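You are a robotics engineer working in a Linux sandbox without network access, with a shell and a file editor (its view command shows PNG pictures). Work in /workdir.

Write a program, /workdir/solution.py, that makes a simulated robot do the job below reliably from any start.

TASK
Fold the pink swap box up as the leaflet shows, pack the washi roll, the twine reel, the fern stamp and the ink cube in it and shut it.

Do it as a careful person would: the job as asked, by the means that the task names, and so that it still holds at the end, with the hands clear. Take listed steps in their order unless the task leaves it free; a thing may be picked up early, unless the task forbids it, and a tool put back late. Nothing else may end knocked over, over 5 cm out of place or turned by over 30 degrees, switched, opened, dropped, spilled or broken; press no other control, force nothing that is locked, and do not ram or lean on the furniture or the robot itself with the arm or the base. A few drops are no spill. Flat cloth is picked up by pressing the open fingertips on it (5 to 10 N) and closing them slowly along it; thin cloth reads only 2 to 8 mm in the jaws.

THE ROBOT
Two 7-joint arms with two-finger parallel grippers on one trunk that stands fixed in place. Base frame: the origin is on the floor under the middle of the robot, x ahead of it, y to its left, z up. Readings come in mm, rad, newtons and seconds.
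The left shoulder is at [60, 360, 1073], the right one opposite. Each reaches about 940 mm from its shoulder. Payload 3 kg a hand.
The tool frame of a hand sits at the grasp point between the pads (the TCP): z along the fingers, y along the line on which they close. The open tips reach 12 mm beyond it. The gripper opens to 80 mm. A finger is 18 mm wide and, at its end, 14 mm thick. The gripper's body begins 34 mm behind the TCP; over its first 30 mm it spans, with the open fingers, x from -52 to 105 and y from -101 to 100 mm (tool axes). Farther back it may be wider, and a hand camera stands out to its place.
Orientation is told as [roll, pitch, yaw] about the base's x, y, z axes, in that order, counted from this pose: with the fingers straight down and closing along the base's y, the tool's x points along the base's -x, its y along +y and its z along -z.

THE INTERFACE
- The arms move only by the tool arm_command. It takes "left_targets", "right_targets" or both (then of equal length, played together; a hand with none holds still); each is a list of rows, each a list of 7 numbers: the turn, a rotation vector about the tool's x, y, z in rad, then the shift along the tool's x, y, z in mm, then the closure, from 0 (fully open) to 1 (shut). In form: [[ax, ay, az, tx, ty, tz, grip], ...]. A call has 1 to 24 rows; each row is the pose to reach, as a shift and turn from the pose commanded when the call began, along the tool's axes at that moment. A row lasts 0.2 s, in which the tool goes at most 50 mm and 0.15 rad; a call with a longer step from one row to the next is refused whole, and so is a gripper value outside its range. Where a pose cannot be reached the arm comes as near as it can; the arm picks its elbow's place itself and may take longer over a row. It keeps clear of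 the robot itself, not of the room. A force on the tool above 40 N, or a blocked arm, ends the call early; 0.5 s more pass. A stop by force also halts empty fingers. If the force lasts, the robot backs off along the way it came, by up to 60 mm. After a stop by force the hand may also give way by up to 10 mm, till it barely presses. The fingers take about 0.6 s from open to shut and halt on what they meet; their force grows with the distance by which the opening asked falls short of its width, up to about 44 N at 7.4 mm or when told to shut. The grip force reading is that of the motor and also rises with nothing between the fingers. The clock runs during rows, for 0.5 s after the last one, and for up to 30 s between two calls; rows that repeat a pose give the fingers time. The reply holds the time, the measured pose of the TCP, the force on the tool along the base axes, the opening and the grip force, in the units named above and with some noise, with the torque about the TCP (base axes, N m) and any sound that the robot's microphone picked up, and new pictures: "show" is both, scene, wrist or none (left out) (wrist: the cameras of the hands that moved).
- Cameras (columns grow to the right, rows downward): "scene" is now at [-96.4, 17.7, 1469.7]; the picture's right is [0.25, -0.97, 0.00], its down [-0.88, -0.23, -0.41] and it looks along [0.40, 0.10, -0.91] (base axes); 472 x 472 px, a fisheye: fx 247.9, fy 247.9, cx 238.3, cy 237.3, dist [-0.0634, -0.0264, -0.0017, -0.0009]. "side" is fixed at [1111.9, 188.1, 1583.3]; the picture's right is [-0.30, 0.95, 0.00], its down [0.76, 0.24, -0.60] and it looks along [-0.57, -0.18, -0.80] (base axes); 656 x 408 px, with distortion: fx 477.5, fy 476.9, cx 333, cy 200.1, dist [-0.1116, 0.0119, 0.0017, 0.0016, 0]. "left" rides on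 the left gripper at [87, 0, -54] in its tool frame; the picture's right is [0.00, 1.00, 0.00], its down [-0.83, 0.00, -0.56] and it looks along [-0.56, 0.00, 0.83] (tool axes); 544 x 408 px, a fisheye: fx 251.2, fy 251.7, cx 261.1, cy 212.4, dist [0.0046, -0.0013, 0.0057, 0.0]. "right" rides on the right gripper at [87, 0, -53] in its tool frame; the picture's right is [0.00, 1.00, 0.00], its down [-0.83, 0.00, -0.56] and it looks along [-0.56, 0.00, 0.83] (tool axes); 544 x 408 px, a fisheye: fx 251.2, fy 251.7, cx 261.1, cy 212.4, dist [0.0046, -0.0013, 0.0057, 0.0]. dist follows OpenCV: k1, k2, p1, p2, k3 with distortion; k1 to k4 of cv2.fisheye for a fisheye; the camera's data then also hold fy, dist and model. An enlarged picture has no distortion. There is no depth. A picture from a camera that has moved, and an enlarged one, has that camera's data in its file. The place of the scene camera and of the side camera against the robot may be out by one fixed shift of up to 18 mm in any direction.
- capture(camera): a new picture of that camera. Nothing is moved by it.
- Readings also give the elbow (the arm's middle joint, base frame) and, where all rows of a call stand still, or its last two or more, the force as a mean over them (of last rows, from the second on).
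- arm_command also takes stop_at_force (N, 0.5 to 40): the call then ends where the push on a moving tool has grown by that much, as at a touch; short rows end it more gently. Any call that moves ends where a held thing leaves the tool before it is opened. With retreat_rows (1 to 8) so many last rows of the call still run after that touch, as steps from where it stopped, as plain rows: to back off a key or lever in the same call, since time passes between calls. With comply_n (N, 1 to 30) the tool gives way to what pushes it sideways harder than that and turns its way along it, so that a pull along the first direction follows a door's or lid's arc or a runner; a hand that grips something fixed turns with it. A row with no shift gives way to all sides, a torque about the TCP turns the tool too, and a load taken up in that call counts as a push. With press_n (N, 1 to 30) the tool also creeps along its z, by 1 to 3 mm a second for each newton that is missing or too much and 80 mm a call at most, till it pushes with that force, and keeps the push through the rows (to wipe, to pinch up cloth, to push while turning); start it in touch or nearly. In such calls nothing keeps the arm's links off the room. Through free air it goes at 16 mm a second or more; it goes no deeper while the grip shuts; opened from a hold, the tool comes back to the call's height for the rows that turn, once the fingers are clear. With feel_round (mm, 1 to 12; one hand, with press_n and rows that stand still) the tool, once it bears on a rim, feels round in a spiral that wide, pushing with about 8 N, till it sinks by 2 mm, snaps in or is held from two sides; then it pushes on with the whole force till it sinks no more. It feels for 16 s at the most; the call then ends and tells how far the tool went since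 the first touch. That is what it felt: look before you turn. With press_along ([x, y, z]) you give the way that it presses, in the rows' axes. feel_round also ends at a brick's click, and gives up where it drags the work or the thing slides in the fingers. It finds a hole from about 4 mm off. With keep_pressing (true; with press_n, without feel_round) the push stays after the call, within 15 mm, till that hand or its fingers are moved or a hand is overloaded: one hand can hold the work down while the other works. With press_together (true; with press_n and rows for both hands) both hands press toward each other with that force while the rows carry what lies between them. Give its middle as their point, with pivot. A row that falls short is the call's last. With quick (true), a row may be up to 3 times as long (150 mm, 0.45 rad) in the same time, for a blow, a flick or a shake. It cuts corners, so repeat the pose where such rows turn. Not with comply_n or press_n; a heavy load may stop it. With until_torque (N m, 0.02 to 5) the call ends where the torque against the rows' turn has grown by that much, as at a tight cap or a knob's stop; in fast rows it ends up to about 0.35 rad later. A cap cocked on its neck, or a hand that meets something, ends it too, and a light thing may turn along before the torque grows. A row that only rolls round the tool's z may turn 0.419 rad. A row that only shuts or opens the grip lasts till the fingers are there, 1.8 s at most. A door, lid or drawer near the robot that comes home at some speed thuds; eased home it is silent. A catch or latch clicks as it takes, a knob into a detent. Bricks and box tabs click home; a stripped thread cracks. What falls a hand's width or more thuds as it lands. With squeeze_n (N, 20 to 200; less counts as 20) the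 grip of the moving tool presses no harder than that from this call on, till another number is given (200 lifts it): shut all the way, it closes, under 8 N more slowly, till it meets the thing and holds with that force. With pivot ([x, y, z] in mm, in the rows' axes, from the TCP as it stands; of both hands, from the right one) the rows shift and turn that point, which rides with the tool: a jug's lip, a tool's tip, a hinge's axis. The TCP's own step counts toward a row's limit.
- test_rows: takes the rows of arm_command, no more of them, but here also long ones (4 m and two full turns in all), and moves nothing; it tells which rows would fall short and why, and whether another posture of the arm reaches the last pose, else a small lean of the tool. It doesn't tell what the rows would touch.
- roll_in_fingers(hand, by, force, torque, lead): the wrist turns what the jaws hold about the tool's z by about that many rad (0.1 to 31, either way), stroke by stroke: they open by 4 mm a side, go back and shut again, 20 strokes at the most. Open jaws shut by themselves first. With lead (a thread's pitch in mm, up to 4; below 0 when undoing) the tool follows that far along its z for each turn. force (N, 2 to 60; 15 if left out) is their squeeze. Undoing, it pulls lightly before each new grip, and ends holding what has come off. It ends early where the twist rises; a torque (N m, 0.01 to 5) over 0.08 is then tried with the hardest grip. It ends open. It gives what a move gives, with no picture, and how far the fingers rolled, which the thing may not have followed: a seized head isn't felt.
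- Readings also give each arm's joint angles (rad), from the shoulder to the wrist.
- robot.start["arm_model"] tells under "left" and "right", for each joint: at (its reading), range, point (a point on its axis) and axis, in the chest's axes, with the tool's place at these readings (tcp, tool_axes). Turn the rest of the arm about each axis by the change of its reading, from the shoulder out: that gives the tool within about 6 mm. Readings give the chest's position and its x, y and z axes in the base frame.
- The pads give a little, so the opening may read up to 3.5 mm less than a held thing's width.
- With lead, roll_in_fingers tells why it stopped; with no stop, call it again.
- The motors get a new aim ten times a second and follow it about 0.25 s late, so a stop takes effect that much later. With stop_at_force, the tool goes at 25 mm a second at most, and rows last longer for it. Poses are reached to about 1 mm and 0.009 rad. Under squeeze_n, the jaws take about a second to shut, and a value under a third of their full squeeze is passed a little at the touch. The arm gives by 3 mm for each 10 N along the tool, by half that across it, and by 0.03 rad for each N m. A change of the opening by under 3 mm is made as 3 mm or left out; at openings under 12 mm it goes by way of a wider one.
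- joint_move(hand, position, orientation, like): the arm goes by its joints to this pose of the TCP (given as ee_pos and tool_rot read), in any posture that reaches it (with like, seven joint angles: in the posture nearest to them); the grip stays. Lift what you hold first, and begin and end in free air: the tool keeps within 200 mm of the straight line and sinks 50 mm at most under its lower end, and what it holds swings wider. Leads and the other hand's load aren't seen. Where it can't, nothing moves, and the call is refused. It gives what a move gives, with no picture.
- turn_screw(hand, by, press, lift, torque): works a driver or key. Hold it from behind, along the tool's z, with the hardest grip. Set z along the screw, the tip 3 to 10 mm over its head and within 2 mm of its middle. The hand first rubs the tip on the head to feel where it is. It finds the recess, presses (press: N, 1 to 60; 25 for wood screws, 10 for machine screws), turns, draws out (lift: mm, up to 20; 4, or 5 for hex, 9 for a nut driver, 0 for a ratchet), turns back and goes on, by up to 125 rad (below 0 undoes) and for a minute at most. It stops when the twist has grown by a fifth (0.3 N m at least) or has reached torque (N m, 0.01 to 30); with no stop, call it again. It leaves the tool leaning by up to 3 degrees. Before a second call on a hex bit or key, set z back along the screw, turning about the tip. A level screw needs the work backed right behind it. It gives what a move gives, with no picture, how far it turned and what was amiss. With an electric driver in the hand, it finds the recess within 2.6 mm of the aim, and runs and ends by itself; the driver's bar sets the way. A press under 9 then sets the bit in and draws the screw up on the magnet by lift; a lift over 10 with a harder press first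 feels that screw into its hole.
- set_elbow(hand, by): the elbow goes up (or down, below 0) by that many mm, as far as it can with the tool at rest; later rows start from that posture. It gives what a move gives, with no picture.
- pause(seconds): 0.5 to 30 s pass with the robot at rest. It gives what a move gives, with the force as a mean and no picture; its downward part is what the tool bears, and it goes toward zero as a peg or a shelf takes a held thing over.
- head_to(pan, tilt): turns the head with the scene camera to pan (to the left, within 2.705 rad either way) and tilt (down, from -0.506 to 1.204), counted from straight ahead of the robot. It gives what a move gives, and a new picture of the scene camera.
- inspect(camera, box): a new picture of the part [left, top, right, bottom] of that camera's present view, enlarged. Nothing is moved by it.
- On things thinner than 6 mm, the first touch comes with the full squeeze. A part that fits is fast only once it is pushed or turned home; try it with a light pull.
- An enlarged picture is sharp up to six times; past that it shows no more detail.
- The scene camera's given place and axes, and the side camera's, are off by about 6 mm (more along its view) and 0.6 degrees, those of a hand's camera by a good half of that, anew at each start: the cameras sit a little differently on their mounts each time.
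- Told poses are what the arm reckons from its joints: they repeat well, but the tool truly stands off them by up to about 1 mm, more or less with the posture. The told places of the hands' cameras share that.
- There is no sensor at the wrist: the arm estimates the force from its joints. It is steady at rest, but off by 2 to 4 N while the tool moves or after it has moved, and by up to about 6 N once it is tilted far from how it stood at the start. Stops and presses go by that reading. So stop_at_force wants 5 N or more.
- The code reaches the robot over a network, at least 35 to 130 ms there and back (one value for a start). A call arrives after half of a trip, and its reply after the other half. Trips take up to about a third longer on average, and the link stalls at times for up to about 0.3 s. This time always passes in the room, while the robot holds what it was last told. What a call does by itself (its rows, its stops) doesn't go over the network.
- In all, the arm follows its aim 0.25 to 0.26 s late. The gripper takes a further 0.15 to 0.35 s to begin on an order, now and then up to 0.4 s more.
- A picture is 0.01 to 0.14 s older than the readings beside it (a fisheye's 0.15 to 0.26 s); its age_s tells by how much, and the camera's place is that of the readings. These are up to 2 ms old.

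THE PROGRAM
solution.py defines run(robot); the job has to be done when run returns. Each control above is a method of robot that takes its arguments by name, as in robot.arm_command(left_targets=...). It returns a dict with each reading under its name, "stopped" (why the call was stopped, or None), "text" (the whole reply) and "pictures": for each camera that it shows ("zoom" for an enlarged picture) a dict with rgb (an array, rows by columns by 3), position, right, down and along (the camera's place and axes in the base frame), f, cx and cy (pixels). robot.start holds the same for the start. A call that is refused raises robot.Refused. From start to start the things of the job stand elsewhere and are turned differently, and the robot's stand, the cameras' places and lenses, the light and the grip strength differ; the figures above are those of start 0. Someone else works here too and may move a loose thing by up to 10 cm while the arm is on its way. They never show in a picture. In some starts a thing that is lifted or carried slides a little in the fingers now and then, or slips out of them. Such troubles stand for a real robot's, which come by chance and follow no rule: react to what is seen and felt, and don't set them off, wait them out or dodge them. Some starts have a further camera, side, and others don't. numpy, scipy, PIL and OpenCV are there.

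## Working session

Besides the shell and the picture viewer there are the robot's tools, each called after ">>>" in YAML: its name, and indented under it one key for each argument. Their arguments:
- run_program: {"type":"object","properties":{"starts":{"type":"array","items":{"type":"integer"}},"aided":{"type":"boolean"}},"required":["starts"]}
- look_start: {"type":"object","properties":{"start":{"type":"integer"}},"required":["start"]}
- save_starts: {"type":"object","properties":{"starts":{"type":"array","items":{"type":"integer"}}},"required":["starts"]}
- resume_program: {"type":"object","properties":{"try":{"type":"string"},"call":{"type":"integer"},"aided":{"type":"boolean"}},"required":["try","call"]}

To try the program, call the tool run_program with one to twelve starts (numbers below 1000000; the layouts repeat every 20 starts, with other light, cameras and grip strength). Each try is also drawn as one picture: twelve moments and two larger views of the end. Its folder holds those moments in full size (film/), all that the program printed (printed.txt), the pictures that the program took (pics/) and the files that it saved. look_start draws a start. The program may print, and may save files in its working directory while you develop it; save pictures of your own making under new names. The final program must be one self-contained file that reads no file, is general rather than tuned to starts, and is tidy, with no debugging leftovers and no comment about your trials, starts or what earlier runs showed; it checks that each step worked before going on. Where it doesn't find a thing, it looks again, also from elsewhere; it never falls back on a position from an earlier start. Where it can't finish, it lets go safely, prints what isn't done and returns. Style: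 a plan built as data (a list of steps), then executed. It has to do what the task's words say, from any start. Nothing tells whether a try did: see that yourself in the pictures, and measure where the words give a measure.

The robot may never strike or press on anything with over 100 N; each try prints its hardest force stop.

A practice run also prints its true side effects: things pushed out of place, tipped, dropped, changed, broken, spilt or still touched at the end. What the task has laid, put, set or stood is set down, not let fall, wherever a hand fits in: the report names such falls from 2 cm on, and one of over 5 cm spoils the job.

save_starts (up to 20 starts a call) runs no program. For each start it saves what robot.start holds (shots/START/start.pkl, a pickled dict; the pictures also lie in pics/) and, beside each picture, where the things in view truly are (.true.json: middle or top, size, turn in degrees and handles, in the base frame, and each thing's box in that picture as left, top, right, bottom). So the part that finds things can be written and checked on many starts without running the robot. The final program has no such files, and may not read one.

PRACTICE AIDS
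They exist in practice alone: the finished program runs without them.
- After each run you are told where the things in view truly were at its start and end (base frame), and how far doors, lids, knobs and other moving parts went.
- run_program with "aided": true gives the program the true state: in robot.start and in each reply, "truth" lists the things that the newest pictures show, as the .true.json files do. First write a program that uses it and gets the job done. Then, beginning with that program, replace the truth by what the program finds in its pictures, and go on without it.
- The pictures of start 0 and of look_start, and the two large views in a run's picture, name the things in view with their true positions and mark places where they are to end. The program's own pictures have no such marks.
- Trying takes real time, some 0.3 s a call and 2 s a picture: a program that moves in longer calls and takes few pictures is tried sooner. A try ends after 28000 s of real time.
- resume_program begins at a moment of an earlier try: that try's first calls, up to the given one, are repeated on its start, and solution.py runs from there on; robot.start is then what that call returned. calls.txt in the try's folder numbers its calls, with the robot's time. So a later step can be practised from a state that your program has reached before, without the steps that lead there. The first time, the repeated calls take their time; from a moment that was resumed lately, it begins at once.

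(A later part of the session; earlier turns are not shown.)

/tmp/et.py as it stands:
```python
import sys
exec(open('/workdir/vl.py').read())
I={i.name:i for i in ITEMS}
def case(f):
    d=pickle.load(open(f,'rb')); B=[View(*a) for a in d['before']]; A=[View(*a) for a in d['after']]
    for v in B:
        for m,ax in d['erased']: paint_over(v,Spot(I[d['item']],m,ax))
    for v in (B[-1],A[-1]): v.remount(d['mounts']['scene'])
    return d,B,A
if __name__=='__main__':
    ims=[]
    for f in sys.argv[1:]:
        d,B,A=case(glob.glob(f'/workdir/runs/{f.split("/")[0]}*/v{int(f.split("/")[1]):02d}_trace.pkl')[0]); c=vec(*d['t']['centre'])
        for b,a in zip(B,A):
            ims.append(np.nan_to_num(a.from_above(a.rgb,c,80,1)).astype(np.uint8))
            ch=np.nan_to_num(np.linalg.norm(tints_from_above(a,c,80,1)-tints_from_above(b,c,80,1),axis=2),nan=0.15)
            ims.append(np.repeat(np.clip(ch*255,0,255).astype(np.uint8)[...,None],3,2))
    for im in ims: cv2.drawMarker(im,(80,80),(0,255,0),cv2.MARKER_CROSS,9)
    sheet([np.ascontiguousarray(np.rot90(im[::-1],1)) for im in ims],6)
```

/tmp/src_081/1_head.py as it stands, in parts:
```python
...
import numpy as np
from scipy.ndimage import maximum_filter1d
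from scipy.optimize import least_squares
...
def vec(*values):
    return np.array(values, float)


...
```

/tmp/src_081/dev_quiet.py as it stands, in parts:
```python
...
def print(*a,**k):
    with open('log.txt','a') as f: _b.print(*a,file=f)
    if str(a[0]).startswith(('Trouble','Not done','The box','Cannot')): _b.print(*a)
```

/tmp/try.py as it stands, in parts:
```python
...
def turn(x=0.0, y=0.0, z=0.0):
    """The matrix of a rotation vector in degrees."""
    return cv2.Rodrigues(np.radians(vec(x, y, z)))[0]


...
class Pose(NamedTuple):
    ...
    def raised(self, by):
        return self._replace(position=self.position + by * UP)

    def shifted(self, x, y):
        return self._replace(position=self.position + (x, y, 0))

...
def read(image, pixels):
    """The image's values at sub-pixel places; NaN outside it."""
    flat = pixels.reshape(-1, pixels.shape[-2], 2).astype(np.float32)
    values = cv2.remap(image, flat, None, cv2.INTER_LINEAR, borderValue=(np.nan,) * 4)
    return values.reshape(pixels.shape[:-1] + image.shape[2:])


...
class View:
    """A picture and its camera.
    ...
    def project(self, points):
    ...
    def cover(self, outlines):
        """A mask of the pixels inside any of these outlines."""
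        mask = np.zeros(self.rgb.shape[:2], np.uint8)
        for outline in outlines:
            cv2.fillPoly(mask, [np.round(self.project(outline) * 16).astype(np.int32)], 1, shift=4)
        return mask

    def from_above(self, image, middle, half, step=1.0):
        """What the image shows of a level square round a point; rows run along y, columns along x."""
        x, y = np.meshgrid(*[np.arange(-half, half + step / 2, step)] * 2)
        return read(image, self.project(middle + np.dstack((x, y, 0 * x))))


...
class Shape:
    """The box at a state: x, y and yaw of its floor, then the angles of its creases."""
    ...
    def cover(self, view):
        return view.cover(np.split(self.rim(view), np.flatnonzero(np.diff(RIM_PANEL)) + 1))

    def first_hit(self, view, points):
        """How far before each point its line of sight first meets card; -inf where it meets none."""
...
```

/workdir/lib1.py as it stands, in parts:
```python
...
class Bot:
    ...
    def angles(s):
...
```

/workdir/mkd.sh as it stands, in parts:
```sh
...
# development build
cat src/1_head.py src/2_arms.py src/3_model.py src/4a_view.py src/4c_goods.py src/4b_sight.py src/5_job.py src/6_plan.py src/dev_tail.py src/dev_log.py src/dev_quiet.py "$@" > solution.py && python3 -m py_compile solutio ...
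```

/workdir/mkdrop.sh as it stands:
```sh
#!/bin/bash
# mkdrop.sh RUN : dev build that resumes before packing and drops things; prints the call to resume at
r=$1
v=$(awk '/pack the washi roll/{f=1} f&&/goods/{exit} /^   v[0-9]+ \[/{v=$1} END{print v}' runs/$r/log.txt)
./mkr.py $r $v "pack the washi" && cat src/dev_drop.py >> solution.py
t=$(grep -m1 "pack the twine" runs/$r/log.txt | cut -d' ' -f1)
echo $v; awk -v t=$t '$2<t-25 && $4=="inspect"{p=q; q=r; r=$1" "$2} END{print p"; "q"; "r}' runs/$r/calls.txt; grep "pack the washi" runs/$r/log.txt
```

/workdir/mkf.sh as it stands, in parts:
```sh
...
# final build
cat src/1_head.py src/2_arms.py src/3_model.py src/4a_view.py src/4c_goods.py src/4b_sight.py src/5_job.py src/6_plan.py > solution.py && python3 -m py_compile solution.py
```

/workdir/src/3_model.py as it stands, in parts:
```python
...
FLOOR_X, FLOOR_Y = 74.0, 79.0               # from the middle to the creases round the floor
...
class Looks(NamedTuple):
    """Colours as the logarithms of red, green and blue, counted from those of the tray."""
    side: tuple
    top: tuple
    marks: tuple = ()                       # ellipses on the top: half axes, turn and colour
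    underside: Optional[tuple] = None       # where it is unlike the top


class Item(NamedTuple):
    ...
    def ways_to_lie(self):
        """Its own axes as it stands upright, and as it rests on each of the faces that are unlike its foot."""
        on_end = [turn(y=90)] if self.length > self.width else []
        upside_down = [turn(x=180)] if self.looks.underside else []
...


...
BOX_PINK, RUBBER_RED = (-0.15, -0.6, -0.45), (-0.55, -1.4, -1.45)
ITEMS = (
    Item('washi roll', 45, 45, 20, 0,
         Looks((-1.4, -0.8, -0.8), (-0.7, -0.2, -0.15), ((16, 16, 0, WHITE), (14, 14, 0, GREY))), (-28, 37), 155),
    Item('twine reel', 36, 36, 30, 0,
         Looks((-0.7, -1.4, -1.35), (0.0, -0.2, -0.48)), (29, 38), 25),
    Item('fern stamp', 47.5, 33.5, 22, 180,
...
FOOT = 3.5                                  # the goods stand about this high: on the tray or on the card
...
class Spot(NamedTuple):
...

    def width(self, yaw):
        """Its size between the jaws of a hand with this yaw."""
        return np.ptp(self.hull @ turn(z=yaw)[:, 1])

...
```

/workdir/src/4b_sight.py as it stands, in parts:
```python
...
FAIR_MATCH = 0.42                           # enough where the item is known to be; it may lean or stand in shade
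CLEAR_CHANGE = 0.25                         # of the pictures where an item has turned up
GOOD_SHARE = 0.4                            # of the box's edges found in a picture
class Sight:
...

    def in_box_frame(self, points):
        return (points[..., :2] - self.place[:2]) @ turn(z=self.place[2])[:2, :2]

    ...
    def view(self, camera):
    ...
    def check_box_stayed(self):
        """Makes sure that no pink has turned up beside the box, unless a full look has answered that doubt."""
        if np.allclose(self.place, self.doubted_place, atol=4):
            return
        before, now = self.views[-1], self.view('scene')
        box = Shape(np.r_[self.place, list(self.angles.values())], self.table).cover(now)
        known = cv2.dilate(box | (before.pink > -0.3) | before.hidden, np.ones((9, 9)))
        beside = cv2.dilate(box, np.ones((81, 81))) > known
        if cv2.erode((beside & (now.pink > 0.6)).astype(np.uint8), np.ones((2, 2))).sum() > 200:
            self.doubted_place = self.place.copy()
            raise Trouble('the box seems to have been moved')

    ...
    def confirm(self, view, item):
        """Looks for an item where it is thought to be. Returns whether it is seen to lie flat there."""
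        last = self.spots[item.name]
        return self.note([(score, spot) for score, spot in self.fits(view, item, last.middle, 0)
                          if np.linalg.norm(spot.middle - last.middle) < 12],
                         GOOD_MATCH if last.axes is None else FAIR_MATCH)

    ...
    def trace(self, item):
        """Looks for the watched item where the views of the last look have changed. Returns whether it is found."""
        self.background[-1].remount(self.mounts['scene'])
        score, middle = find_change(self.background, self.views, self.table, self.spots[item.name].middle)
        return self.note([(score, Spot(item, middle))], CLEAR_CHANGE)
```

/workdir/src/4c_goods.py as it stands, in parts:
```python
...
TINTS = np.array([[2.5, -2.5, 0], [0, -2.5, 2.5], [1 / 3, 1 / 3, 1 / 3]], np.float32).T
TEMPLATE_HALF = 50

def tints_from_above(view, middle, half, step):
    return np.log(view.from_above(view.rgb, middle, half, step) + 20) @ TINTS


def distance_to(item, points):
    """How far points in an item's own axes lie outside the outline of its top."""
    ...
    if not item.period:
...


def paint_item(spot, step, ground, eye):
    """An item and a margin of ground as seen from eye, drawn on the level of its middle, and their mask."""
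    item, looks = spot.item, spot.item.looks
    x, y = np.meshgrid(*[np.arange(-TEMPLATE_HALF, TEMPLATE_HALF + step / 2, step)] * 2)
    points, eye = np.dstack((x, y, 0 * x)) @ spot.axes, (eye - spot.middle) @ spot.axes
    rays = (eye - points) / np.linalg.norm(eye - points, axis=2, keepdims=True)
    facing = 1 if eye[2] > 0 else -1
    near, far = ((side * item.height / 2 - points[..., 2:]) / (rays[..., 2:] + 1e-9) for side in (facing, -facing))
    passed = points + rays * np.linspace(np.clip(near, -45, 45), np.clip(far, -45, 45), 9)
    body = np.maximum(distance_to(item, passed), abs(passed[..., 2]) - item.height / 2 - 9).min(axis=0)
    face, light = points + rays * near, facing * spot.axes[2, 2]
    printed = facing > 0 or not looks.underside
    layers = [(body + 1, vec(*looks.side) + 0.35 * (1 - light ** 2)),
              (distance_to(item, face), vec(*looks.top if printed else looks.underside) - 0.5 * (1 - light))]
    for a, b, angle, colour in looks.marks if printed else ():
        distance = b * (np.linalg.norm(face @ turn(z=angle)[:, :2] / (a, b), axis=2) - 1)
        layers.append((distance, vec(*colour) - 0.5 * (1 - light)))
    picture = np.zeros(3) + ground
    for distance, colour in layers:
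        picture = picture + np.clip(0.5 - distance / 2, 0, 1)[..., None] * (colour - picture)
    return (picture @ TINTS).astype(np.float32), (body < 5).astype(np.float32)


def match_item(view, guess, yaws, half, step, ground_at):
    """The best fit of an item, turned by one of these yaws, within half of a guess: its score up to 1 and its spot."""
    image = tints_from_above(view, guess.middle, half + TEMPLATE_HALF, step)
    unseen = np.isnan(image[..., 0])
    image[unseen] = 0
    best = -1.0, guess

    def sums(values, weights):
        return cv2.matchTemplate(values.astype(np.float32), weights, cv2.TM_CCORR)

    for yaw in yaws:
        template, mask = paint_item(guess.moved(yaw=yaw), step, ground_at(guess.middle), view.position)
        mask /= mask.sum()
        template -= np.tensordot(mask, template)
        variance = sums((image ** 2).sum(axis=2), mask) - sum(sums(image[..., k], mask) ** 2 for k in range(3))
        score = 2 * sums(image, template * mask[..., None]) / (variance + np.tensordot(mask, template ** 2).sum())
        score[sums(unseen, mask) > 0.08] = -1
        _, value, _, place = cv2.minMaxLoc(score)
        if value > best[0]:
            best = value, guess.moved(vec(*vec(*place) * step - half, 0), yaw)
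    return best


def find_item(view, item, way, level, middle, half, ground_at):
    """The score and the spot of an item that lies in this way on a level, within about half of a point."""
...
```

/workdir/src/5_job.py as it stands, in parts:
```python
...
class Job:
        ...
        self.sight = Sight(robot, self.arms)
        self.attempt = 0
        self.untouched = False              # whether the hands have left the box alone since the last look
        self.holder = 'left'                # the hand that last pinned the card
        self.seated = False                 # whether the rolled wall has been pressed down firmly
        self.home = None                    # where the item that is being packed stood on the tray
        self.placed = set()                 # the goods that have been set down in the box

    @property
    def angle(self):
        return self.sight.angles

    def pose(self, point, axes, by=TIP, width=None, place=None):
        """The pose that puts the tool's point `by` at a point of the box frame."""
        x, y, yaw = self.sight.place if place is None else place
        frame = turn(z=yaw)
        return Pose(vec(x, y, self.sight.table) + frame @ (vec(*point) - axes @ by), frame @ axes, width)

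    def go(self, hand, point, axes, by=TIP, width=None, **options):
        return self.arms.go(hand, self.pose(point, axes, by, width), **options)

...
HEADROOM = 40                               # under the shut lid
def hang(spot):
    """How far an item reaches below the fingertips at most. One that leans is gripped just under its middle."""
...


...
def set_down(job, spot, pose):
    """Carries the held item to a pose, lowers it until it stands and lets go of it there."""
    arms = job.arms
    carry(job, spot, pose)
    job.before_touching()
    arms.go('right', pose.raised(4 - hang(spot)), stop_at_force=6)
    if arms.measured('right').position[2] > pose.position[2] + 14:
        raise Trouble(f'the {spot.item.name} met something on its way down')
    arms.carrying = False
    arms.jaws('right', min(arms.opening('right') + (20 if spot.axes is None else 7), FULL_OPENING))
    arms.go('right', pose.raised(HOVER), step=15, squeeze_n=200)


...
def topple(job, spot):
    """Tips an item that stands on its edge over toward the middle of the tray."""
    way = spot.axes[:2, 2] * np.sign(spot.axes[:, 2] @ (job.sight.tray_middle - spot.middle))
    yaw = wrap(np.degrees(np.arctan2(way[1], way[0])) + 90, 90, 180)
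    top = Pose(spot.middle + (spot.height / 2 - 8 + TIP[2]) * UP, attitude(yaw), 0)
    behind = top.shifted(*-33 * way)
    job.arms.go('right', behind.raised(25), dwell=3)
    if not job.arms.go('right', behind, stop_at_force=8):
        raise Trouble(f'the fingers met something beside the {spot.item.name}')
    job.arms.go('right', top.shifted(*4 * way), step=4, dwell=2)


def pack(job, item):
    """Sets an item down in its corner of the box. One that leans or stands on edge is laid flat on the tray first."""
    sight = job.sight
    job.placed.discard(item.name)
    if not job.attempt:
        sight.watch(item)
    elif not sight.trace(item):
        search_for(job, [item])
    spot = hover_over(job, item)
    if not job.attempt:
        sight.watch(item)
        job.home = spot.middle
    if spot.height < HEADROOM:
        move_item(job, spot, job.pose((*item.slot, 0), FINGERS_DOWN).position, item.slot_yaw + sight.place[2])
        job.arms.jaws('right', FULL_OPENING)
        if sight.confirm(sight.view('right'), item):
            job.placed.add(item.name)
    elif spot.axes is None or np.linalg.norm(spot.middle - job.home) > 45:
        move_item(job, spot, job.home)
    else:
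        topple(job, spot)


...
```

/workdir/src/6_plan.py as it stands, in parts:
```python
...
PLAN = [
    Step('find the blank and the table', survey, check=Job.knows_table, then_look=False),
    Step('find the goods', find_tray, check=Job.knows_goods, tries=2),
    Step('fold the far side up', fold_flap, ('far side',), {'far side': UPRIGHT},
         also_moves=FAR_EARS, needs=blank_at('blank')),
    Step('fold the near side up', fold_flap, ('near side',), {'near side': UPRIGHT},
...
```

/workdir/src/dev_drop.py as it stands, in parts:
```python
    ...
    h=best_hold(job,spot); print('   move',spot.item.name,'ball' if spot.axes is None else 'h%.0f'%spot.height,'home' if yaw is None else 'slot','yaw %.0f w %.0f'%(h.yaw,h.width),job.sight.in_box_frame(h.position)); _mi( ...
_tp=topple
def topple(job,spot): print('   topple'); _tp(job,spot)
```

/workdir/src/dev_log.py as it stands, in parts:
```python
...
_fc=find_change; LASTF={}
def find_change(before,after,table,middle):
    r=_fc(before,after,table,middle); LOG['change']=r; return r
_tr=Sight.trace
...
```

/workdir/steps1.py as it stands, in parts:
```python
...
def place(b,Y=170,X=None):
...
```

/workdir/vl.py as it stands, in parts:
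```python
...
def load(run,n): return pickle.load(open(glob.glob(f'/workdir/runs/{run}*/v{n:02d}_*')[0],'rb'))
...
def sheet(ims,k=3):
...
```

View /workdir/my/a.png

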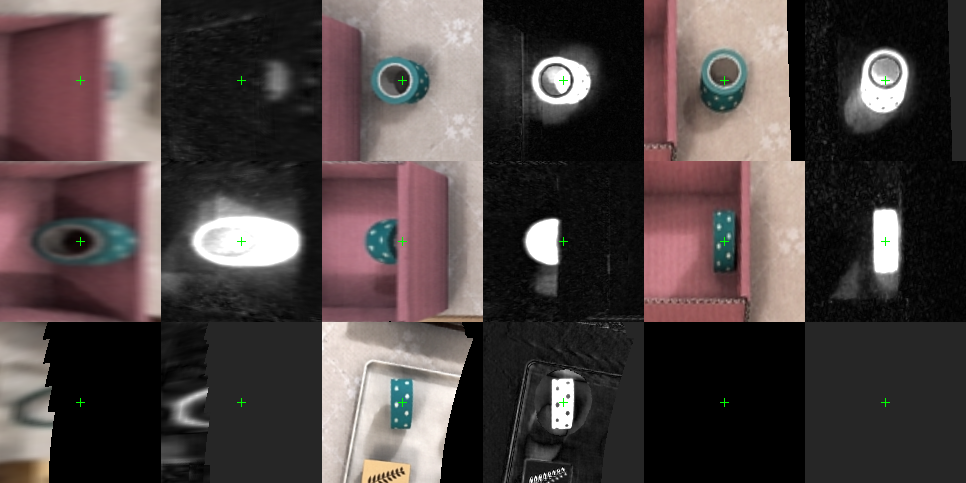

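```bash
cd /workdir; python3 - <<'EOF'
p='src/4c_goods.py'; s=open(p).read()
def rep(a,b):
    global s
    assert s.count(a)==1,(a,s.count(a)); s=s.replace(a,b)
i=s.index('def find_change(')
s=s[:i]+'''def find_change(before, after, box, middle):
    """How clearly something has turned up between two sets of views, up to 1, and the middle of that thing."""
    step = 4
    across, heights = np.arange(-180, 181, step), np.arange(4, 81, step)
    points = middle + np.stack(np.meshgrid(across, across, heights), axis=-1)
    changes = []
    for old, new in zip(before, after):
        was, now = (tints(read(view.rgb, view.project(points))) for view in (old, new))
        hidden = box.first_hit(new, points.reshape(-1, 3)).reshape(points.shape[:3]) > 0
        changes.append(np.where(hidden, np.nan, np.clip(np.linalg.norm(now - was, axis=3) / 0.3 - 0.7, 0, 1)))
    witnesses = np.isfinite(changes).sum(axis=0)
    solid = np.nan_to_num(np.fmin.reduce(changes)) * np.where(witnesses > 1, 1, 0.8 - heights / 100)
    dense = gaussian_filter(solid, 11 / step, mode='constant')
    near = np.linalg.norm(points - points.reshape(-1, 3)[dense.argmax()], axis=3) < 28
    return dense.max(), np.average(points[near], axis=0, weights=solid[near] + 1e-6)

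'''
rep('''def tints_from_above(view, middle, half, step):
    return np.log(view.from_above(view.rgb, middle, half, step) + 20) @ TINTS
''','''def tints(rgb):
    """Colours as two hues and a shade, such that a change of the light only shifts them."""
    return np.log(rgb + 20) @ TINTS
''')
rep("image = tints_from_above(view, guess.middle, half + TEMPLATE_HALF, step)","image = tints(view.from_above(view.rgb, guess.middle, half + TEMPLATE_HALF, step))")
open(p,'w').write(s)
p='src/1_head.py'; s=open(p).read()
rep("import maximum_filter1d","import gaussian_filter, maximum_filter1d")
open(p,'w').write(s)
p='src/4b_sight.py'; s=open(p).read()
rep('''        score, middle = find_change(self.background, self.views, self.table, self.spots[item.name].middle)
''','''        last = vec(*self.spots[item.name].middle[:2], self.table)
        score, middle = find_change(self.background, self.views, self.shape(), last)
''')
rep("box = Shape(np.r_[self.place, list(self.angles.values())], self.table).cover(now)","box = self.shape().cover(now)")
rep('''    def in_box_frame(self, points):''','''    def shape(self):
        return Shape(np.r_[self.place, list(self.angles.values())], self.table)

    def in_box_frame(self, points):''')
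rep("if np.linalg.norm(spot.middle - last.middle) < 12],","if np.linalg.norm(spot.middle - last.middle) < 15],")
rep("CLEAR_CHANGE = 0.25 ","CLEAR_CHANGE = 0.15 ")
open(p,'w').write(s)
p='src/dev_log.py'; s=open(p).read()
rep("def find_change(before,after,table,middle):\n    r=_fc(before,after,table,middle)","def find_change(*a):\n    r=_fc(*a)")
open(p,'w').write(s)
p='/tmp/et.py'; s=open(p).read()
rep("tints_from_above(a,c,80,1)-tints_from_above(b,c,80,1)","tints(a.from_above(a.rgb,c,80))-tints(b.from_above(b.rgb,c,80))")
open(p,'w').write(s)
EOF
cat > /tmp/ec.py <<'EOF'
exec(open('/tmp/et.py').read().split("if __name__")[0])
for f in sorted(sum([glob.glob(f'/workdir/runs/{r}*/v*_trace.pkl') for r in sys.argv[1:]],[])):
    d,B,A=case(f); t=time.time()
    s,m=find_change(B,A,Shape(np.r_[d['place'],list(d['angles'].values())],d['table']),vec(*d['middle'][:2],d['table']))
    if d['t']: c=vec(*d['t']['centre']); print(f.split('/')[-2][:3],f.split('/')[-1][:4],d['item'][:5],'%.2f'%s,m-c,'at',c-vec(*d['place'][:2],d['table']),d['t'].get('tilt'),'%.1fs'%(time.time()-t))
    else: print(f,s,m)
EOF
python3 /tmp/ec.py 082
```

```text
082 v05_ washi 0.59 [-1.7  2.6  3.4] at [  21.3 -129.6    9.8] 180 0.5s
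082 v08_ washi 0.75 [ 1.1 -0.6 -1.5] at [  1.3 -55.8  25.8] 90 0.4s
082 v11_ washi 0.33 [ 2.3  0.1 -5. ] at [  93.8 -283.8   25.8] 90 0.4s
082 v14_ washi 0.39 [ 1.   0.7 -6.1] at [  95.5 -290.6   26.8] 90 0.4s
082 v17_ washi 0.39 [-0.1  0.8 -5.1] at [  96.7 -290.8   25.8] 90 0.4s
082 v20_ washi 0.38 [-0.3  0.4 -5.3] at [  96.4 -291.6   25.8] 90 0.4s
082 v23_ washi 0.37 [ 0.4  1.2 -4.8] at [  96.7 -289.5   25.8] 90 0.4s
```

```bash
cd /workdir; for r in runs/068_* runs/080_* runs/065_start128 runs/060_*; do echo -n "$r "; grep -h tray_end $r/log.txt | tr '\n' ' '; grep -c "pack the ink" $r/log.txt; done; ./mkdrop.sh 068_start140
```

```text
runs/068_start132    tray_end -175 1
runs/068_start136    tray_end -48 1
runs/068_start137    tray_end -184 1
runs/068_start138    tray_end -59 2
runs/068_start139    tray_end -54 1
runs/068_start140    tray_end -156 1
runs/068_start149    tray_end -101 1
runs/068_start151    tray_end -48 1
runs/080_start1007    tray_end -46 1
runs/080_start108268    tray_end -111 1
runs/080_start42642    tray_end -16 1
runs/065_start128    tray_end -112 1
runs/060_start125    tray_end -135 1
runs/060_start127    tray_end -47 1
runs/060_start134    tray_end 40 1
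runs/060_start166    tray_end -22 1
v20
446 769.0; 449 777.0; 460 791.8
769 pack the washi roll
```

>>> resume_program:
  try: "068_start140"
  call: 446
  aided: true

```text
start 140: the program ran to its end; ended at 1055 s after 197 calls; force stops 0; side effects: none; picture: runs/083_start140/film.png
truly, at the start (base frame, mm): pink swap box middle [646.0, 144.0, 761.0], turned -1.0 degrees; washi roll middle [679.0, -223.0, 774.0], turned -100.0 degrees; pink swap box inside top [646.0, 146.0, 763.0], turned -1.0 degrees; twine reel middle [665.0, -301.0, 779.0], turned -100.0 degrees; fern stamp middle [601.0, -209.0, 775.0], turned -96.0 degrees; ink cube middle [587.0, -287.0, 774.0], turned -105.0 degrees; box leaflet middle [855.0, 217.0, 883.0], turned -89.0 degrees; pink swap box right side middle [742.0, 143.0, 761.0], turned to 0.0 degrees (shut 90.0, open 0.0); pink swap box back wall middle [647.0, 245.0, 761.0], turned to -0.0 degrees (shut 90.0, open 0.0); pink swap box right back ear middle [743.0, 243.0, 761.0], turned to 0.0 degrees (shut 90.0, open 0.0); pink swap box left side middle [551.0, 145.0, 761.0], turned to 0.0 degrees (shut 90.0, open 0.0); pink swap box front wall middle [645.0, 43.0, 761.0], turned to -0.0 degrees (shut 90.0, open 0.0); pink swap box left back ear middle [552.0, 245.0, 761.0], turned to 0.0 degrees (shut 90.0, open 0.0); pink swap box right front ear middle [741.0, 40.0, 761.0], turned to -0.0 degrees (shut 90.0, open 0.0); pink swap box wall top middle [645.0, 19.0, 761.0], turned to 0.0 degrees (shut 90.0, open 0.0); pink swap box left front ear middle [550.0, 42.0, 761.0], turned to -0.0 degrees (shut 90.0, open 0.0)
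truly, at the end (base frame, mm): pink swap box middle [579.0, 63.0, 761.0], turned 0.0 degrees; washi roll middle [547.0, 98.0, 773.0], turned 96.0 degrees; pink swap box inside top [579.0, 65.0, 763.0], turned 0.0 degrees; twine reel middle [633.0, 102.0, 781.0], turned 0.0 degrees; fern stamp middle [601.0, -209.0, 775.0], turned -96.0 degrees; ink cube middle [587.0, -287.0, 774.0], turned -105.0 degrees; pink swap box lid flap middle [578.0, 323.0, 825.0], turned to 90.1 degrees (shut 90.0, open 0.0); pink swap box lid middle [578.0, 256.0, 788.0], turned to 7.1 degrees (shut 90.0, open 0.0); pink swap box right lid wing middle [657.0, 255.0, 802.0], turned to 55.6 degrees (shut 90.0, open 0.0); pink swap box left lid wing middle [500.0, 255.0, 802.0], turned to 56.6 degrees (shut 90.0, open 0.0); pink swap box wall top middle [579.0, -13.0, 805.0], turned to 85.7 degrees (shut 90.0, open 0.0); pink swap box front wall middle [579.0, -16.0, 783.0], turned to 89.3 degrees (shut 90.0, open 0.0); pink swap box inner wall middle [579.0, -9.0, 784.0], turned to 93.3 degrees (shut 90.0, open 0.0); pink swap box back wall middle [579.0, 164.0, 765.0], turned to 8.7 degrees (shut 90.0, open 0.0); cream goods tray middle [633.0, -255.0, 766.0], turned -100.0 degrees; pink swap box right back ear middle [628.0, 140.0, 782.0], turned to 88.2 degrees (shut 90.0, open 0.0)
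truly, parts that move: pink swap box right side turns from 90 (shut) to 0 (open) degrees: 0 at the start, 0 to 91.8 on the way, 91.8 at the end; pink swap box back wall turns from 90 (shut) to 0 (open) degrees: -0 at the start, -0 to 8.7 on the way, 8.7 at the end; pink swap box right back ear turns from 90 (shut) to 0 (open) degrees: 0 at the start, 0 to 88.3 on the way, 88.2 at the end; pink swap box left side turns from 90 (shut) to 0 (open) degrees: 0 at the start, 0 to 89.1 on the way, 89.1 at the end; pink swap box front wall turns from 90 (shut) to 0 (open) degrees: -0 at the start, -0 to 89.4 on the way, 89.3 at the end; pink swap box left back ear turns from 90 (shut) to 0 (open) degrees: 0 at the start, 0 to 88.9 on the way, 88.8 at the end; pink swap box right front ear turns from 90 (shut) to 0 (open) degrees: -0 at the start, -0 to 89.6 on the way, 89.6 at the end; pink swap box wall top turns from 90 (shut) to 0 (open) degrees: 0 at the start, 0 to 86.8 on the way, 85.7 at the end
Trouble in "pack the washi roll": left the tool
Trouble in "pack the washi roll": left the tool
Trouble in "pack the twine reel": left the tool
Trouble in "pack the twine reel": left the tool
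Trouble in "pack the twine reel": the twine reel is not in the jaws
Trouble in "pack the twine reel": the fingers met something beside the twine reel
Trouble in "pack the twine reel": the fingers met something beside the twine reel
Trouble in "pack the twine reel": the fingers met something beside the twine reel
Trouble in "pack the twine reel": the twine reel met something on its way down
Not done pack the twine reel
```

```bash
cd /workdir; cat > show.sh <<'EOF'
#!/bin/bash
r=$(ls -d runs/* | tail -${1:-1} | head -1); echo $r; grep -v ' fit 0\.[89]\|left the tool' $r/log.txt | sed 's/array//g; s/  */ /g' | cut -c1-170
EOF
chmod +x show.sh; ./show.sh
```

```text
runs/083_start140
772 pack the washi roll
772 slide the box into place
 v3 goods washi 0 0.89 [-1. 1. -0.3] tilt 0
 move washi roll h20 slot yaw 90 w 61 [ 97.7 -282.9]
 DROP washi roll still at [ 7. -52.]
 v5 trace washi 0.82 (([ 0.8, -3.4, -4.4]), 'at', ([ 7.5, -47.8]), 25, 'tilt', 41) 0.5s
 v6 goods washi 0 0.44 [-10.2 30.1 -11.3] 0.53 [ -1.2 -10.4 1.2] tilt 41
 move washi roll ball home yaw 90 w 65 [ 8.3 -51.2]
 v8 trace washi 0.52 (([-4.5, 4.3, 3.5]), 'at', ([ 94.2, -291.3]), 14, 'tilt', 0) 0.5s
 v9 goods washi 0 0.91 [-1.5 -0.7 -0.3] 0.44 [ -5. -12.2 12.2] tilt 0
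 move washi roll h20 slot yaw 90 w 61 [ 92.8 -292.1]
 DROP washi roll moving at [ 6. -54.]
 v11 trace washi 0.57 (([-4.3, 4.9, 3.1]), 'at', ([ 17.7, -126.9]), 10, 'tilt', 180) 0.5s
 v12 goods washi 0 0.85 [-1.8 -2.6 3.7] 0.49 [ -9.3 -11.1 16.2] tilt 180
 move washi roll h20 slot yaw 90 w 61 [ 15.9 -129.6]
 v13 goods washi 0 0.83 [-0.4 -0.8 0.7] tilt 180
885 pack the twine reel
 v15 goods twine 0 0.86 [-1.5 -0.5 -0.3] tilt 0
 move twine reel h30 slot yaw 90 w 52 [ 83.5 -362.3]
 DROP twine reel still at [ 47. -95.]
 v17 trace twine 0.71 (([-3.1, -1. , 3.6]), 'at', ([ 48.8, -204.1]), 15, 'tilt', 0) 0.6s
 v18 goods twine 0 0.83 [-2.1 -2.5 3.7] 0.40 [-1.1 -8. 6.7] tilt 0
 move twine reel h30 slot yaw 90 w 52 [ 46.7 -206.6]
 DROP twine reel moving at [ 36. -56.]
 v20 trace twine 0.77 (([-9.6, 2.4, 1.2]), 'at', ([ 35.1, -99.9]), 18, 'tilt', 90) 0.7s
 v21 goods twine 0 0.24 [21.4 57.9 0.7] 0.71 [22.9 34.4 3.7] tilt 90
 move twine reel ball home yaw 90 w 63 [ 25.4 -97.5]
Trouble in "pack the twine reel": the twine reel is not in the jaws
 v23 trace twine 0.73 (([-0.2, 0.2, -0.6]), 'at', ([ -36.6, -173.2]), 18, 'tilt', 90) 0.6s
 v24 goods twine 0 0.56 [-8.7 17.2 0.7] 0.72 [-2.2 -3.8 3.7] tilt 90
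 move twine reel h36 slot yaw 44 w 46 [ -38.8 -177. ]
 v25 goods twine 0 0.22 [25.1 0.6 -2.3] 0.37 [-42.4 -1.9 0.7] tilt 90
 v27 trace twine 0.79 (([ 1.3, -0.6, -1.3]), 'at', ([40.1, 42.8]), 21, 'tilt', 90) 0.6s
 v28 goods twine 0 0.36 [-13.2 27.9 -2.3] 0.57 [-2.7 1.9 0.7] tilt 90
 move twine reel ball home yaw 90 w 53 [41.4 42.2]
Trouble in "pack the twine reel": the fingers met something beside the twine reel
 v30 trace twine 0.79 (([ 2.9, 1.7, -1.3]), 'at', ([42.4, 44. ]), 21, 'tilt', 90) 0.6s
 v31 goods twine 0 0.35 [-8.1 29.2 -2.3] 0.56 [-2.1 2.2 0.7] tilt 90
 move twine reel ball home yaw 90 w 57 [45.3 45.8]
Trouble in "pack the twine reel": the fingers met something beside the twine reel
 v33 trace twine 0.80 (([ 2.6, 1.6, -1.2]), 'at', ([42.8, 44. ]), 21, 'tilt', 90) 0.6s
 v34 goods twine 0 0.37 [-12.4 28.6 -2.3] 0.56 [-2.9 2.6 0.7] tilt 90
 move twine reel ball home yaw 90 w 57 [45.4 45.7]
Trouble in "pack the twine reel": the fingers met something beside the twine reel
 v36 trace twine 0.79 (([ 4.3, 0.9, -1. ]), 'at', ([44.7, 45. ]), 21, 'tilt', 90) 0.6s
 v37 goods twine 0 0.39 [-9.7 29.9 -2.3] 0.54 [-2.7 2.9 0.7] tilt 90
 move twine reel ball home yaw 90 w 63 [49.1 45.9]
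Trouble in "pack the twine reel": the twine reel met something on its way down
Not done pack the twine reel
```

```bash
cd /workdir; tail -22 runs/083_start140/trace.txt | sed 's/ q[-0-9.,]*//g' | cut -c1-150; python3 - <<'EOF'
exec(open('/workdir/vl.py').read())
ims=[]
for n in (15,18,21,24,25,28):
    d=load('083',n); v=View(*d['views'][-1]); c=vec(*d['truth']['twine reel']['centre'])
    ims.append(np.nan_to_num(v.from_above(v.rgb,c,50,0.5)).astype(np.uint8)[::-1])
print(d['truth']['twine reel'])
sheet(ims,6)
EOF
```

```text
1000.0 m2:2001 l [  0.8 239.6 160. ] F[ 1.7  0.5 -0.2] w79.9 
1003.9 m2:2001 r [ 44.5  46.  160.7] F[-0.7  0.3  0.4] w79.5 
1005.2 m2:2001 r [44.3 45.6 60.9] F[ 1.   1.8 -1.2] w79.5 
1007.5 m2:2001 r [45.6 45.9 62.3] F[ 0.9  1.4 -1.8] w56.8 
1009.3 m2:2001 r [46.2 46.1 44.5] F[ 1.8 -0.1  2.7] w56.8 stopped in row 2 (right hand): the force on the tool changed by as muc
1010.8 m2:2001 r [ 45.8  45.8 149.2] F[ 1.4  1.5 -2.4] w56.8 
1012.8 m2:2001 r [   0.9 -180.6  160.9] F[ 0.7  0.8 -0.7] w79.9 
1013.8 m2:2001 l [  0.2 239.7 160. ] F[ 1.  -0.3  0.7] w79.9 
1018.1 m2:2001 r [ 48.9  46.5 160.1] F[ 0.6  0.2 -0.6] w79.9 
1019.4 m2:2001 r [48.9 46.2 61.3] F[-0.8  0.7 -2.5] w79.9 
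1021.8 m2:2001 r [49.  46.1 61.6] F[-0.9  0.8 -2.5] w62.7 
1024.3 m2:2001 r [49.3 46.5 13.9] F[-1.5 -0.6 -1.2] w62.7 
1030.4 m2:2001 r [49.1 45.7 14.1] F[-0.1 -0.  -0.2] w38.3 
1036.8 m2:2001 r [  77.7 -365.8   40.5] F[-0.2  0.3 -3.6] w38.0 
1038.0 m2:2001 r [  78.1 -365.4   36.5] F[-1.1  1.  -1.4] w38.0 stopped in row 1 (right hand): the force on the tool changed by as muc
1043.5 m2:2001 r [50.  46.1 73. ] F[-0.7 -0.9 -3. ] w38.0 
1046.8 m2:2001 r [49.6 46.4 14. ] F[ 0.5  1.6 -1.4] w38.0 stopped in row 2 (right hand): the force on the tool changed by as muc
1048.6 m2:2001 r [49.4 46.3 13.9] F[ 0.4  1.3 -1.6] w58.1 
1049.9 m2:2001 r [49.4 45.  61.4] F[-0.   1.9 -0.5] w58.1 
1051.3 m2:2001 r [ 49.2  45.7 150.4] F[ 0.3  1.5 -1.3] w58.1 
1053.4 m2:2001 r [  -1.2 -180.2  160.6] F[-0.2  1.2 -1. ] w79.9 
1054.3 m2:2001 l [  0.3 239.8 159.9] F[0.9 0.1 0.4] w79.9 
{'name': 'twine reel', 'centre': [622.0, 106.0, 781.0], 'size': [36.0, 36.0, 30.0], 'yaw': 25.0, 'tilt': 90, 'foot_top_z': [756.0, 806.0]}
```

View /workdir/my/a.png

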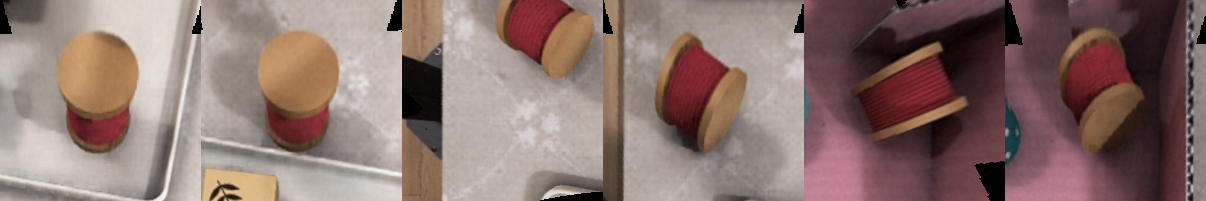

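```bash
cd /workdir; python3 - <<'EOF'
def rep(a,b):
    global s
    assert s.count(a)==1,(a,s.count(a)); s=s.replace(a,b)
p='src/3_model.py'; s=open(p).read()
rep("    underside: Optional[tuple] = None       # where it is unlike the top\n","    underside: Optional[tuple] = None       # where it is unlike the top\n    waist: float = 0.0                      # how far the side stands back between two flanges\n")
rep("Looks((-0.7, -1.4, -1.35), (0.0, -0.2, -0.48)), (29, 38), 25)","Looks((-0.7, -1.4, -1.35), (0.0, -0.2, -0.48), waist=2.5), (29, 38), 25)")
open(p,'w').write(s)
p='src/4c_goods.py'; s=open(p).read()
i=s.index("    body = np.maximum(distance_to(item, passed)"); j=s.index("    for a, b, angle, colour in looks.marks")
s=s[:i]+'''    beyond_end = abs(passed[..., 2]) - item.height / 2
    outside = np.maximum(distance_to(item, passed), beyond_end - 9)
    face, light = points + rays * near, facing * spot.axes[2, 2]
    printed = facing > 0 or not looks.underside
    layers = [(outside.min(axis=0) + 1 + looks.waist, vec(*looks.side) + 0.35 * (1 - light ** 2))]
    if looks.waist:
        flanges, colour = np.maximum(outside, -beyond_end - 4.5), vec(*looks.top) - 0.5 * light
        layers = [(flanges[4:].min(axis=0), colour), *layers, (flanges[:4].min(axis=0), colour)]
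    layers.append((distance_to(item, face), vec(*looks.top if printed else looks.underside) - 0.5 * (1 - light)))
'''+s[j:]
rep("return (picture @ TINTS).astype(np.float32), (body < 5).astype(np.float32)","return (picture @ TINTS).astype(np.float32), (outside.min(axis=0) < 5).astype(np.float32)")
open(p,'w').write(s)
p='src/5_job.py'; s=open(p).read()
rep("arms.go('right', pose.raised(4 - hang(spot)), stop_at_force=6)","arms.go('right', pose.raised(4 - hang(spot)), stop_at_force=8)")
rep("behind = top.shifted(*-33 * way)","behind = top.shifted(*-way * (spot.item.height / 2 + 23))")
rep("top.shifted(*4 * way), step=4","top.shifted(*way * (spot.item.height - 16)), step=4")
rep("    if spot.height < HEADROOM:\n","    if spot.height < HEADROOM and not spot.rolls:\n")
open(p,'w').write(s)
p='src/3_model.py'; s=open(p).read()
rep('''    def width(self, yaw):''','''    @property
    def rolls(self):
        return not self.item.period and not self.is_upright

    def width(self, yaw):''')
open(p,'w').write(s)
EOF
cat > /tmp/er.py <<'EOF'
exec(open('/workdir/vl.py').read())
def ground(place):
    return lambda p: BOX_PINK if np.all(abs((p[:2]-place[:2])@turn(z=place[2])[:2,:2])<(FLOOR_X,FLOOR_Y)) else (0,0,0)
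ims=[];ts=[]
for n in (15,18,21,24,25,28):
    d=load('083',n); v=View(*d['views'][-1]); c=vec(*d['truth']['twine reel']['centre'])
    F=[find_item(v,ITEMS[1],w,d['table']+FOOT,c+(0,20*(n==21),0),0,ground(d['place'])) for w in ITEMS[1].ways_to_lie()]
    print(n,[(round(s,2),x.middle-c) for s,x in F]); sp=max(F,key=lambda f:f[0])[1]
    im=v.from_above(v.rgb,sp.middle,50,0.5); ims.append(np.nan_to_num(im).astype(np.uint8)[::-1])
    t,m=paint_item(sp,0.5,ground(d['place'])(c),v.position); ts.append((np.clip(np.exp(t@np.linalg.inv(TINTS))*220-20,0,255)*m[...,None]).astype(np.uint8)[::-1])
sheet(ims+ts,6)
EOF
python3 /tmp/er.py
```

```text
15 [(0.93, array([-1.5,  0.5, -0.3])), (0.51, array([ -0.5, -25. ,   2.7]))]
18 [(0.9, array([-2. , -2. ,  3.7])), (0.47, array([ -5.5, -25. ,   6.7]))]
21 [(0.46, array([ 7. , 47.5,  0.7])), (0.84, array([24.5, 32.5,  3.7]))]
24 [(0.54, array([-6. , 22.5,  0.7])), (0.81, array([-1. , -3.5,  3.7]))]
25 [(0.18, array([37. , 19. , -2.3])), (0.51, array([-2.5,  2. ,  0.7]))]
28 [(0.35, array([-10. ,  31. ,  -2.3])), (0.69, array([-1.5, -1. ,  0.7]))]
```

View /workdir/my/a.png

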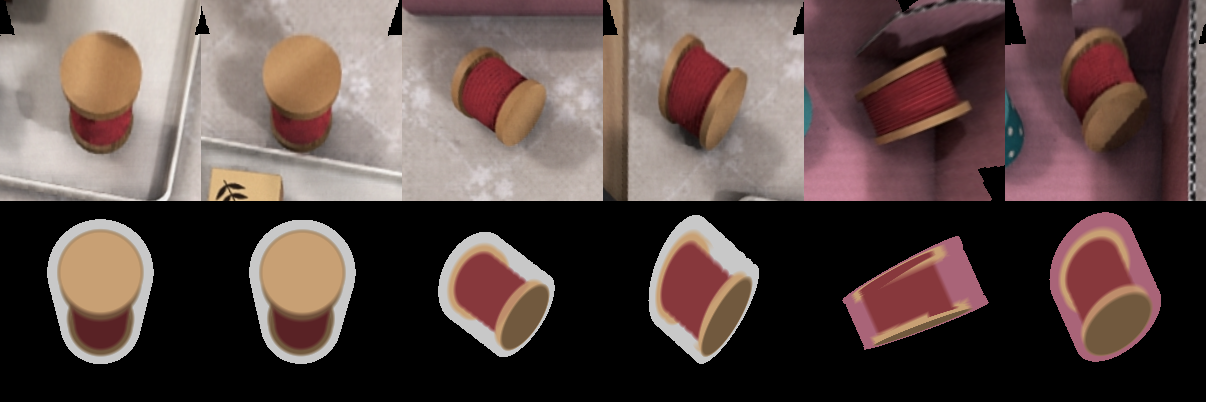

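```bash
cd /workdir; sed -i 's/- 0\.5 \* (1 - light))/- 0.35 * (1 - light))/' src/4c_goods.py; grep -n "(1 - light)" src/4c_goods.py; python3 /tmp/er.py; ./mkdrop.sh 080_start42642; grep -n "tray_end\|edge" runs/080_start42642/log.txt; grep -B3 -A3 "pack the washi" runs/080_start42642/log.txt | cut -c1-100
```

```text
37:    layers.append((distance_to(item, face), vec(*looks.top if printed else looks.underside) - 0.35 * (1 - light)))
40:        layers.append((distance, vec(*colour) - 0.35 * (1 - light)))
15 [(0.93, array([-1.5,  0.5, -0.3])), (0.52, array([ -0.5, -25. ,   2.7]))]
18 [(0.9, array([-2. , -2. ,  3.7])), (0.49, array([ -5. , -25. ,   6.7]))]
21 [(0.46, array([ 7. , 47.5,  0.7])), (0.85, array([24.5, 32.5,  3.7]))]
24 [(0.54, array([-6. , 22.5,  0.7])), (0.82, array([-0.5, -4. ,  3.7]))]
25 [(0.18, array([37. , 19. , -2.3])), (0.52, array([-2.5,  2. ,  0.7]))]
28 [(0.35, array([-10. ,  31. ,  -2.3])), (0.7, array([-1.5, -0.5,  0.7]))]
v21
452 790.8; 455 799.5; 466 814.5
791 pack the washi roll
3:   edge 502.0 0.0
5:   tray_end -16
22:410 bring the front over the table's edge
   v19 [540.9  90.   -0.5]  fit 0.91 3s back_wall=9 lid=5 tuck=92
748 fold the near wing in
   v20 [544.4  95.6   0.3]  fit 0.92 4s back_wall=10 lid=4 tuck=90 near_wing=57
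791 pack the washi roll
791 slide the box into place
   v21 [583.2  83.    0.3]  fit 0.88 2s back_wall=11 lid=3
   v22 goods 0 w45/3 0.90 -
```

```bash
cd /workdir; sed -i 's/^DROPS=.*/DROPS={it.name:2 for it in ITEMS}; DROPS["twine reel"]=3; NOW=[None]; STEPS=4; WALLP=0.85/' src/dev_drop.py; sed -i 's/^_tp=topple/object.__setattr__\n_tp=topple/; /^object.__setattr__$/d' src/dev_drop.py; cat >> src/dev_drop.py <<'EOF'
for _s in PLAN:
    if _s.act is pack: object.__setattr__(_s,'tries',14)
EOF
./mkdrop.sh 068_start136; ./mkdrop.sh 060_start134; ./mkdrop.sh 068_start136
```

```text
v22
461 801.1; 464 809.0; 474 822.9
801 pack the washi roll
v21
426 751.9; 429 760.3; 439 774.9
752 pack the washi roll
v22
461 801.1; 464 809.0; 474 822.9
801 pack the washi roll
```

>>> resume_program:
  try: "068_start136"
  call: 461
  aided: true

```text
start 136: the program ran to its end; ended at 1491 s after 473 calls; force stops 0; side effects: none; picture: runs/084_start136/film.png
truly, at the start (base frame, mm): pink swap box middle [589.0, 172.0, 761.0], turned 13.0 degrees; washi roll middle [621.0, -97.0, 774.0], turned -87.0 degrees; pink swap box inside top [588.0, 174.0, 763.0], turned 13.0 degrees; twine reel middle [625.0, -177.0, 779.0], turned -87.0 degrees; fern stamp middle [541.0, -100.0, 775.0], turned -83.0 degrees; ink cube middle [545.0, -180.0, 774.0], turned -92.0 degrees; pink swap box left back ear middle [473.0, 248.0, 761.0], turned to 0.0 degrees (shut 90.0, open 0.0); cream goods tray middle [583.0, -138.0, 766.0], turned -87.0 degrees; pink swap box back wall middle [565.0, 270.0, 761.0], turned to -0.0 degrees (shut 90.0, open 0.0); pink swap box left side middle [495.0, 150.0, 761.0], turned to 0.0 degrees (shut 90.0, open 0.0); pink swap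 box left lid wing middle [459.0, 346.0, 761.0], turned to 0.0 degrees (shut 90.0, open 0.0); pink swap box lid middle [543.0, 363.0, 761.0], turned to 0.0 degrees (shut 90.0, open 0.0); pink swap box right back ear middle [658.0, 292.0, 761.0], turned to 0.0 degrees (shut 90.0, open 0.0); pink swap box right side middle [682.0, 195.0, 761.0], turned to 0.0 degrees (shut 90.0, open 0.0); journal cover middle [832.0, -235.0, 799.0], turned to -0.0 degrees (shut 0.0, open 192.0); pink swap box left front ear middle [519.0, 50.0, 761.0], turned to -0.0 degrees (shut 90.0, open 0.0)
truly, at the end (base frame, mm): 
truly, parts that move: pink swap box left back ear turns from 90 (shut) to 0 (open) degrees: 0 at the start, -13 to 152.5 on the way, 88.9 at the end; pink swap box back wall turns from 90 (shut) to 0 (open) degrees: -0 at the start, -1 to 10.4 on the way, 10.4 at the end; pink swap box left side turns from 90 (shut) to 0 (open) degrees: 0 at the start, 0 to 140.6 on the way, 89.1 at the end; pink swap box left lid wing turns from 90 (shut) to 0 (open) degrees: 0 at the start, 0 to 109 on the way, 58 at the end; pink swap box lid turns from 90 (shut) to 0 (open) degrees: 0 at the start, -0.4 to 32.4 on the way, 7.6 at the end; pink swap box right back ear turns from 90 (shut) to 0 (open) degrees: 0 at the start, -11.2 to 152.6 on the way, 88.9 at the end; pink swap box right side turns from 90 (shut) to 0 (open) degrees: 0 at the start, 0 to 139.7 on the way, 88.9 at the end; journal cover turns from 0 (shut) to 192 (open) degrees: -0 at the start, -0 to -0 on the way, -0 at the end
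Trouble in "pack the washi roll": left the tool
Trouble in "pack the twine reel": left the tool
Trouble in "pack the twine reel": left the tool
Trouble in "pack the twine reel": left the tool
Trouble in "pack the twine reel": the fingers met something beside the twine reel
Trouble in "pack the twine reel": the fingers met something beside the twine reel
Trouble in "pack the twine reel": the fingers met something beside the twine reel
Trouble in "pack the twine reel": the fingers met something beside the twine reel
Trouble in "pack the twine reel": the fingers met something beside the twine reel
Trouble in "pack the fern stamp": left the tool
Trouble in "pack the ink cube": left the tool
Trouble in "pack the ink cube": stopped in row 9 (right hand): the held thing left the tool; the commanded pose is now the measured one
Trouble in "pack the ink cube": the ink cube is not in the jaws
Not done pack the ink cube
```

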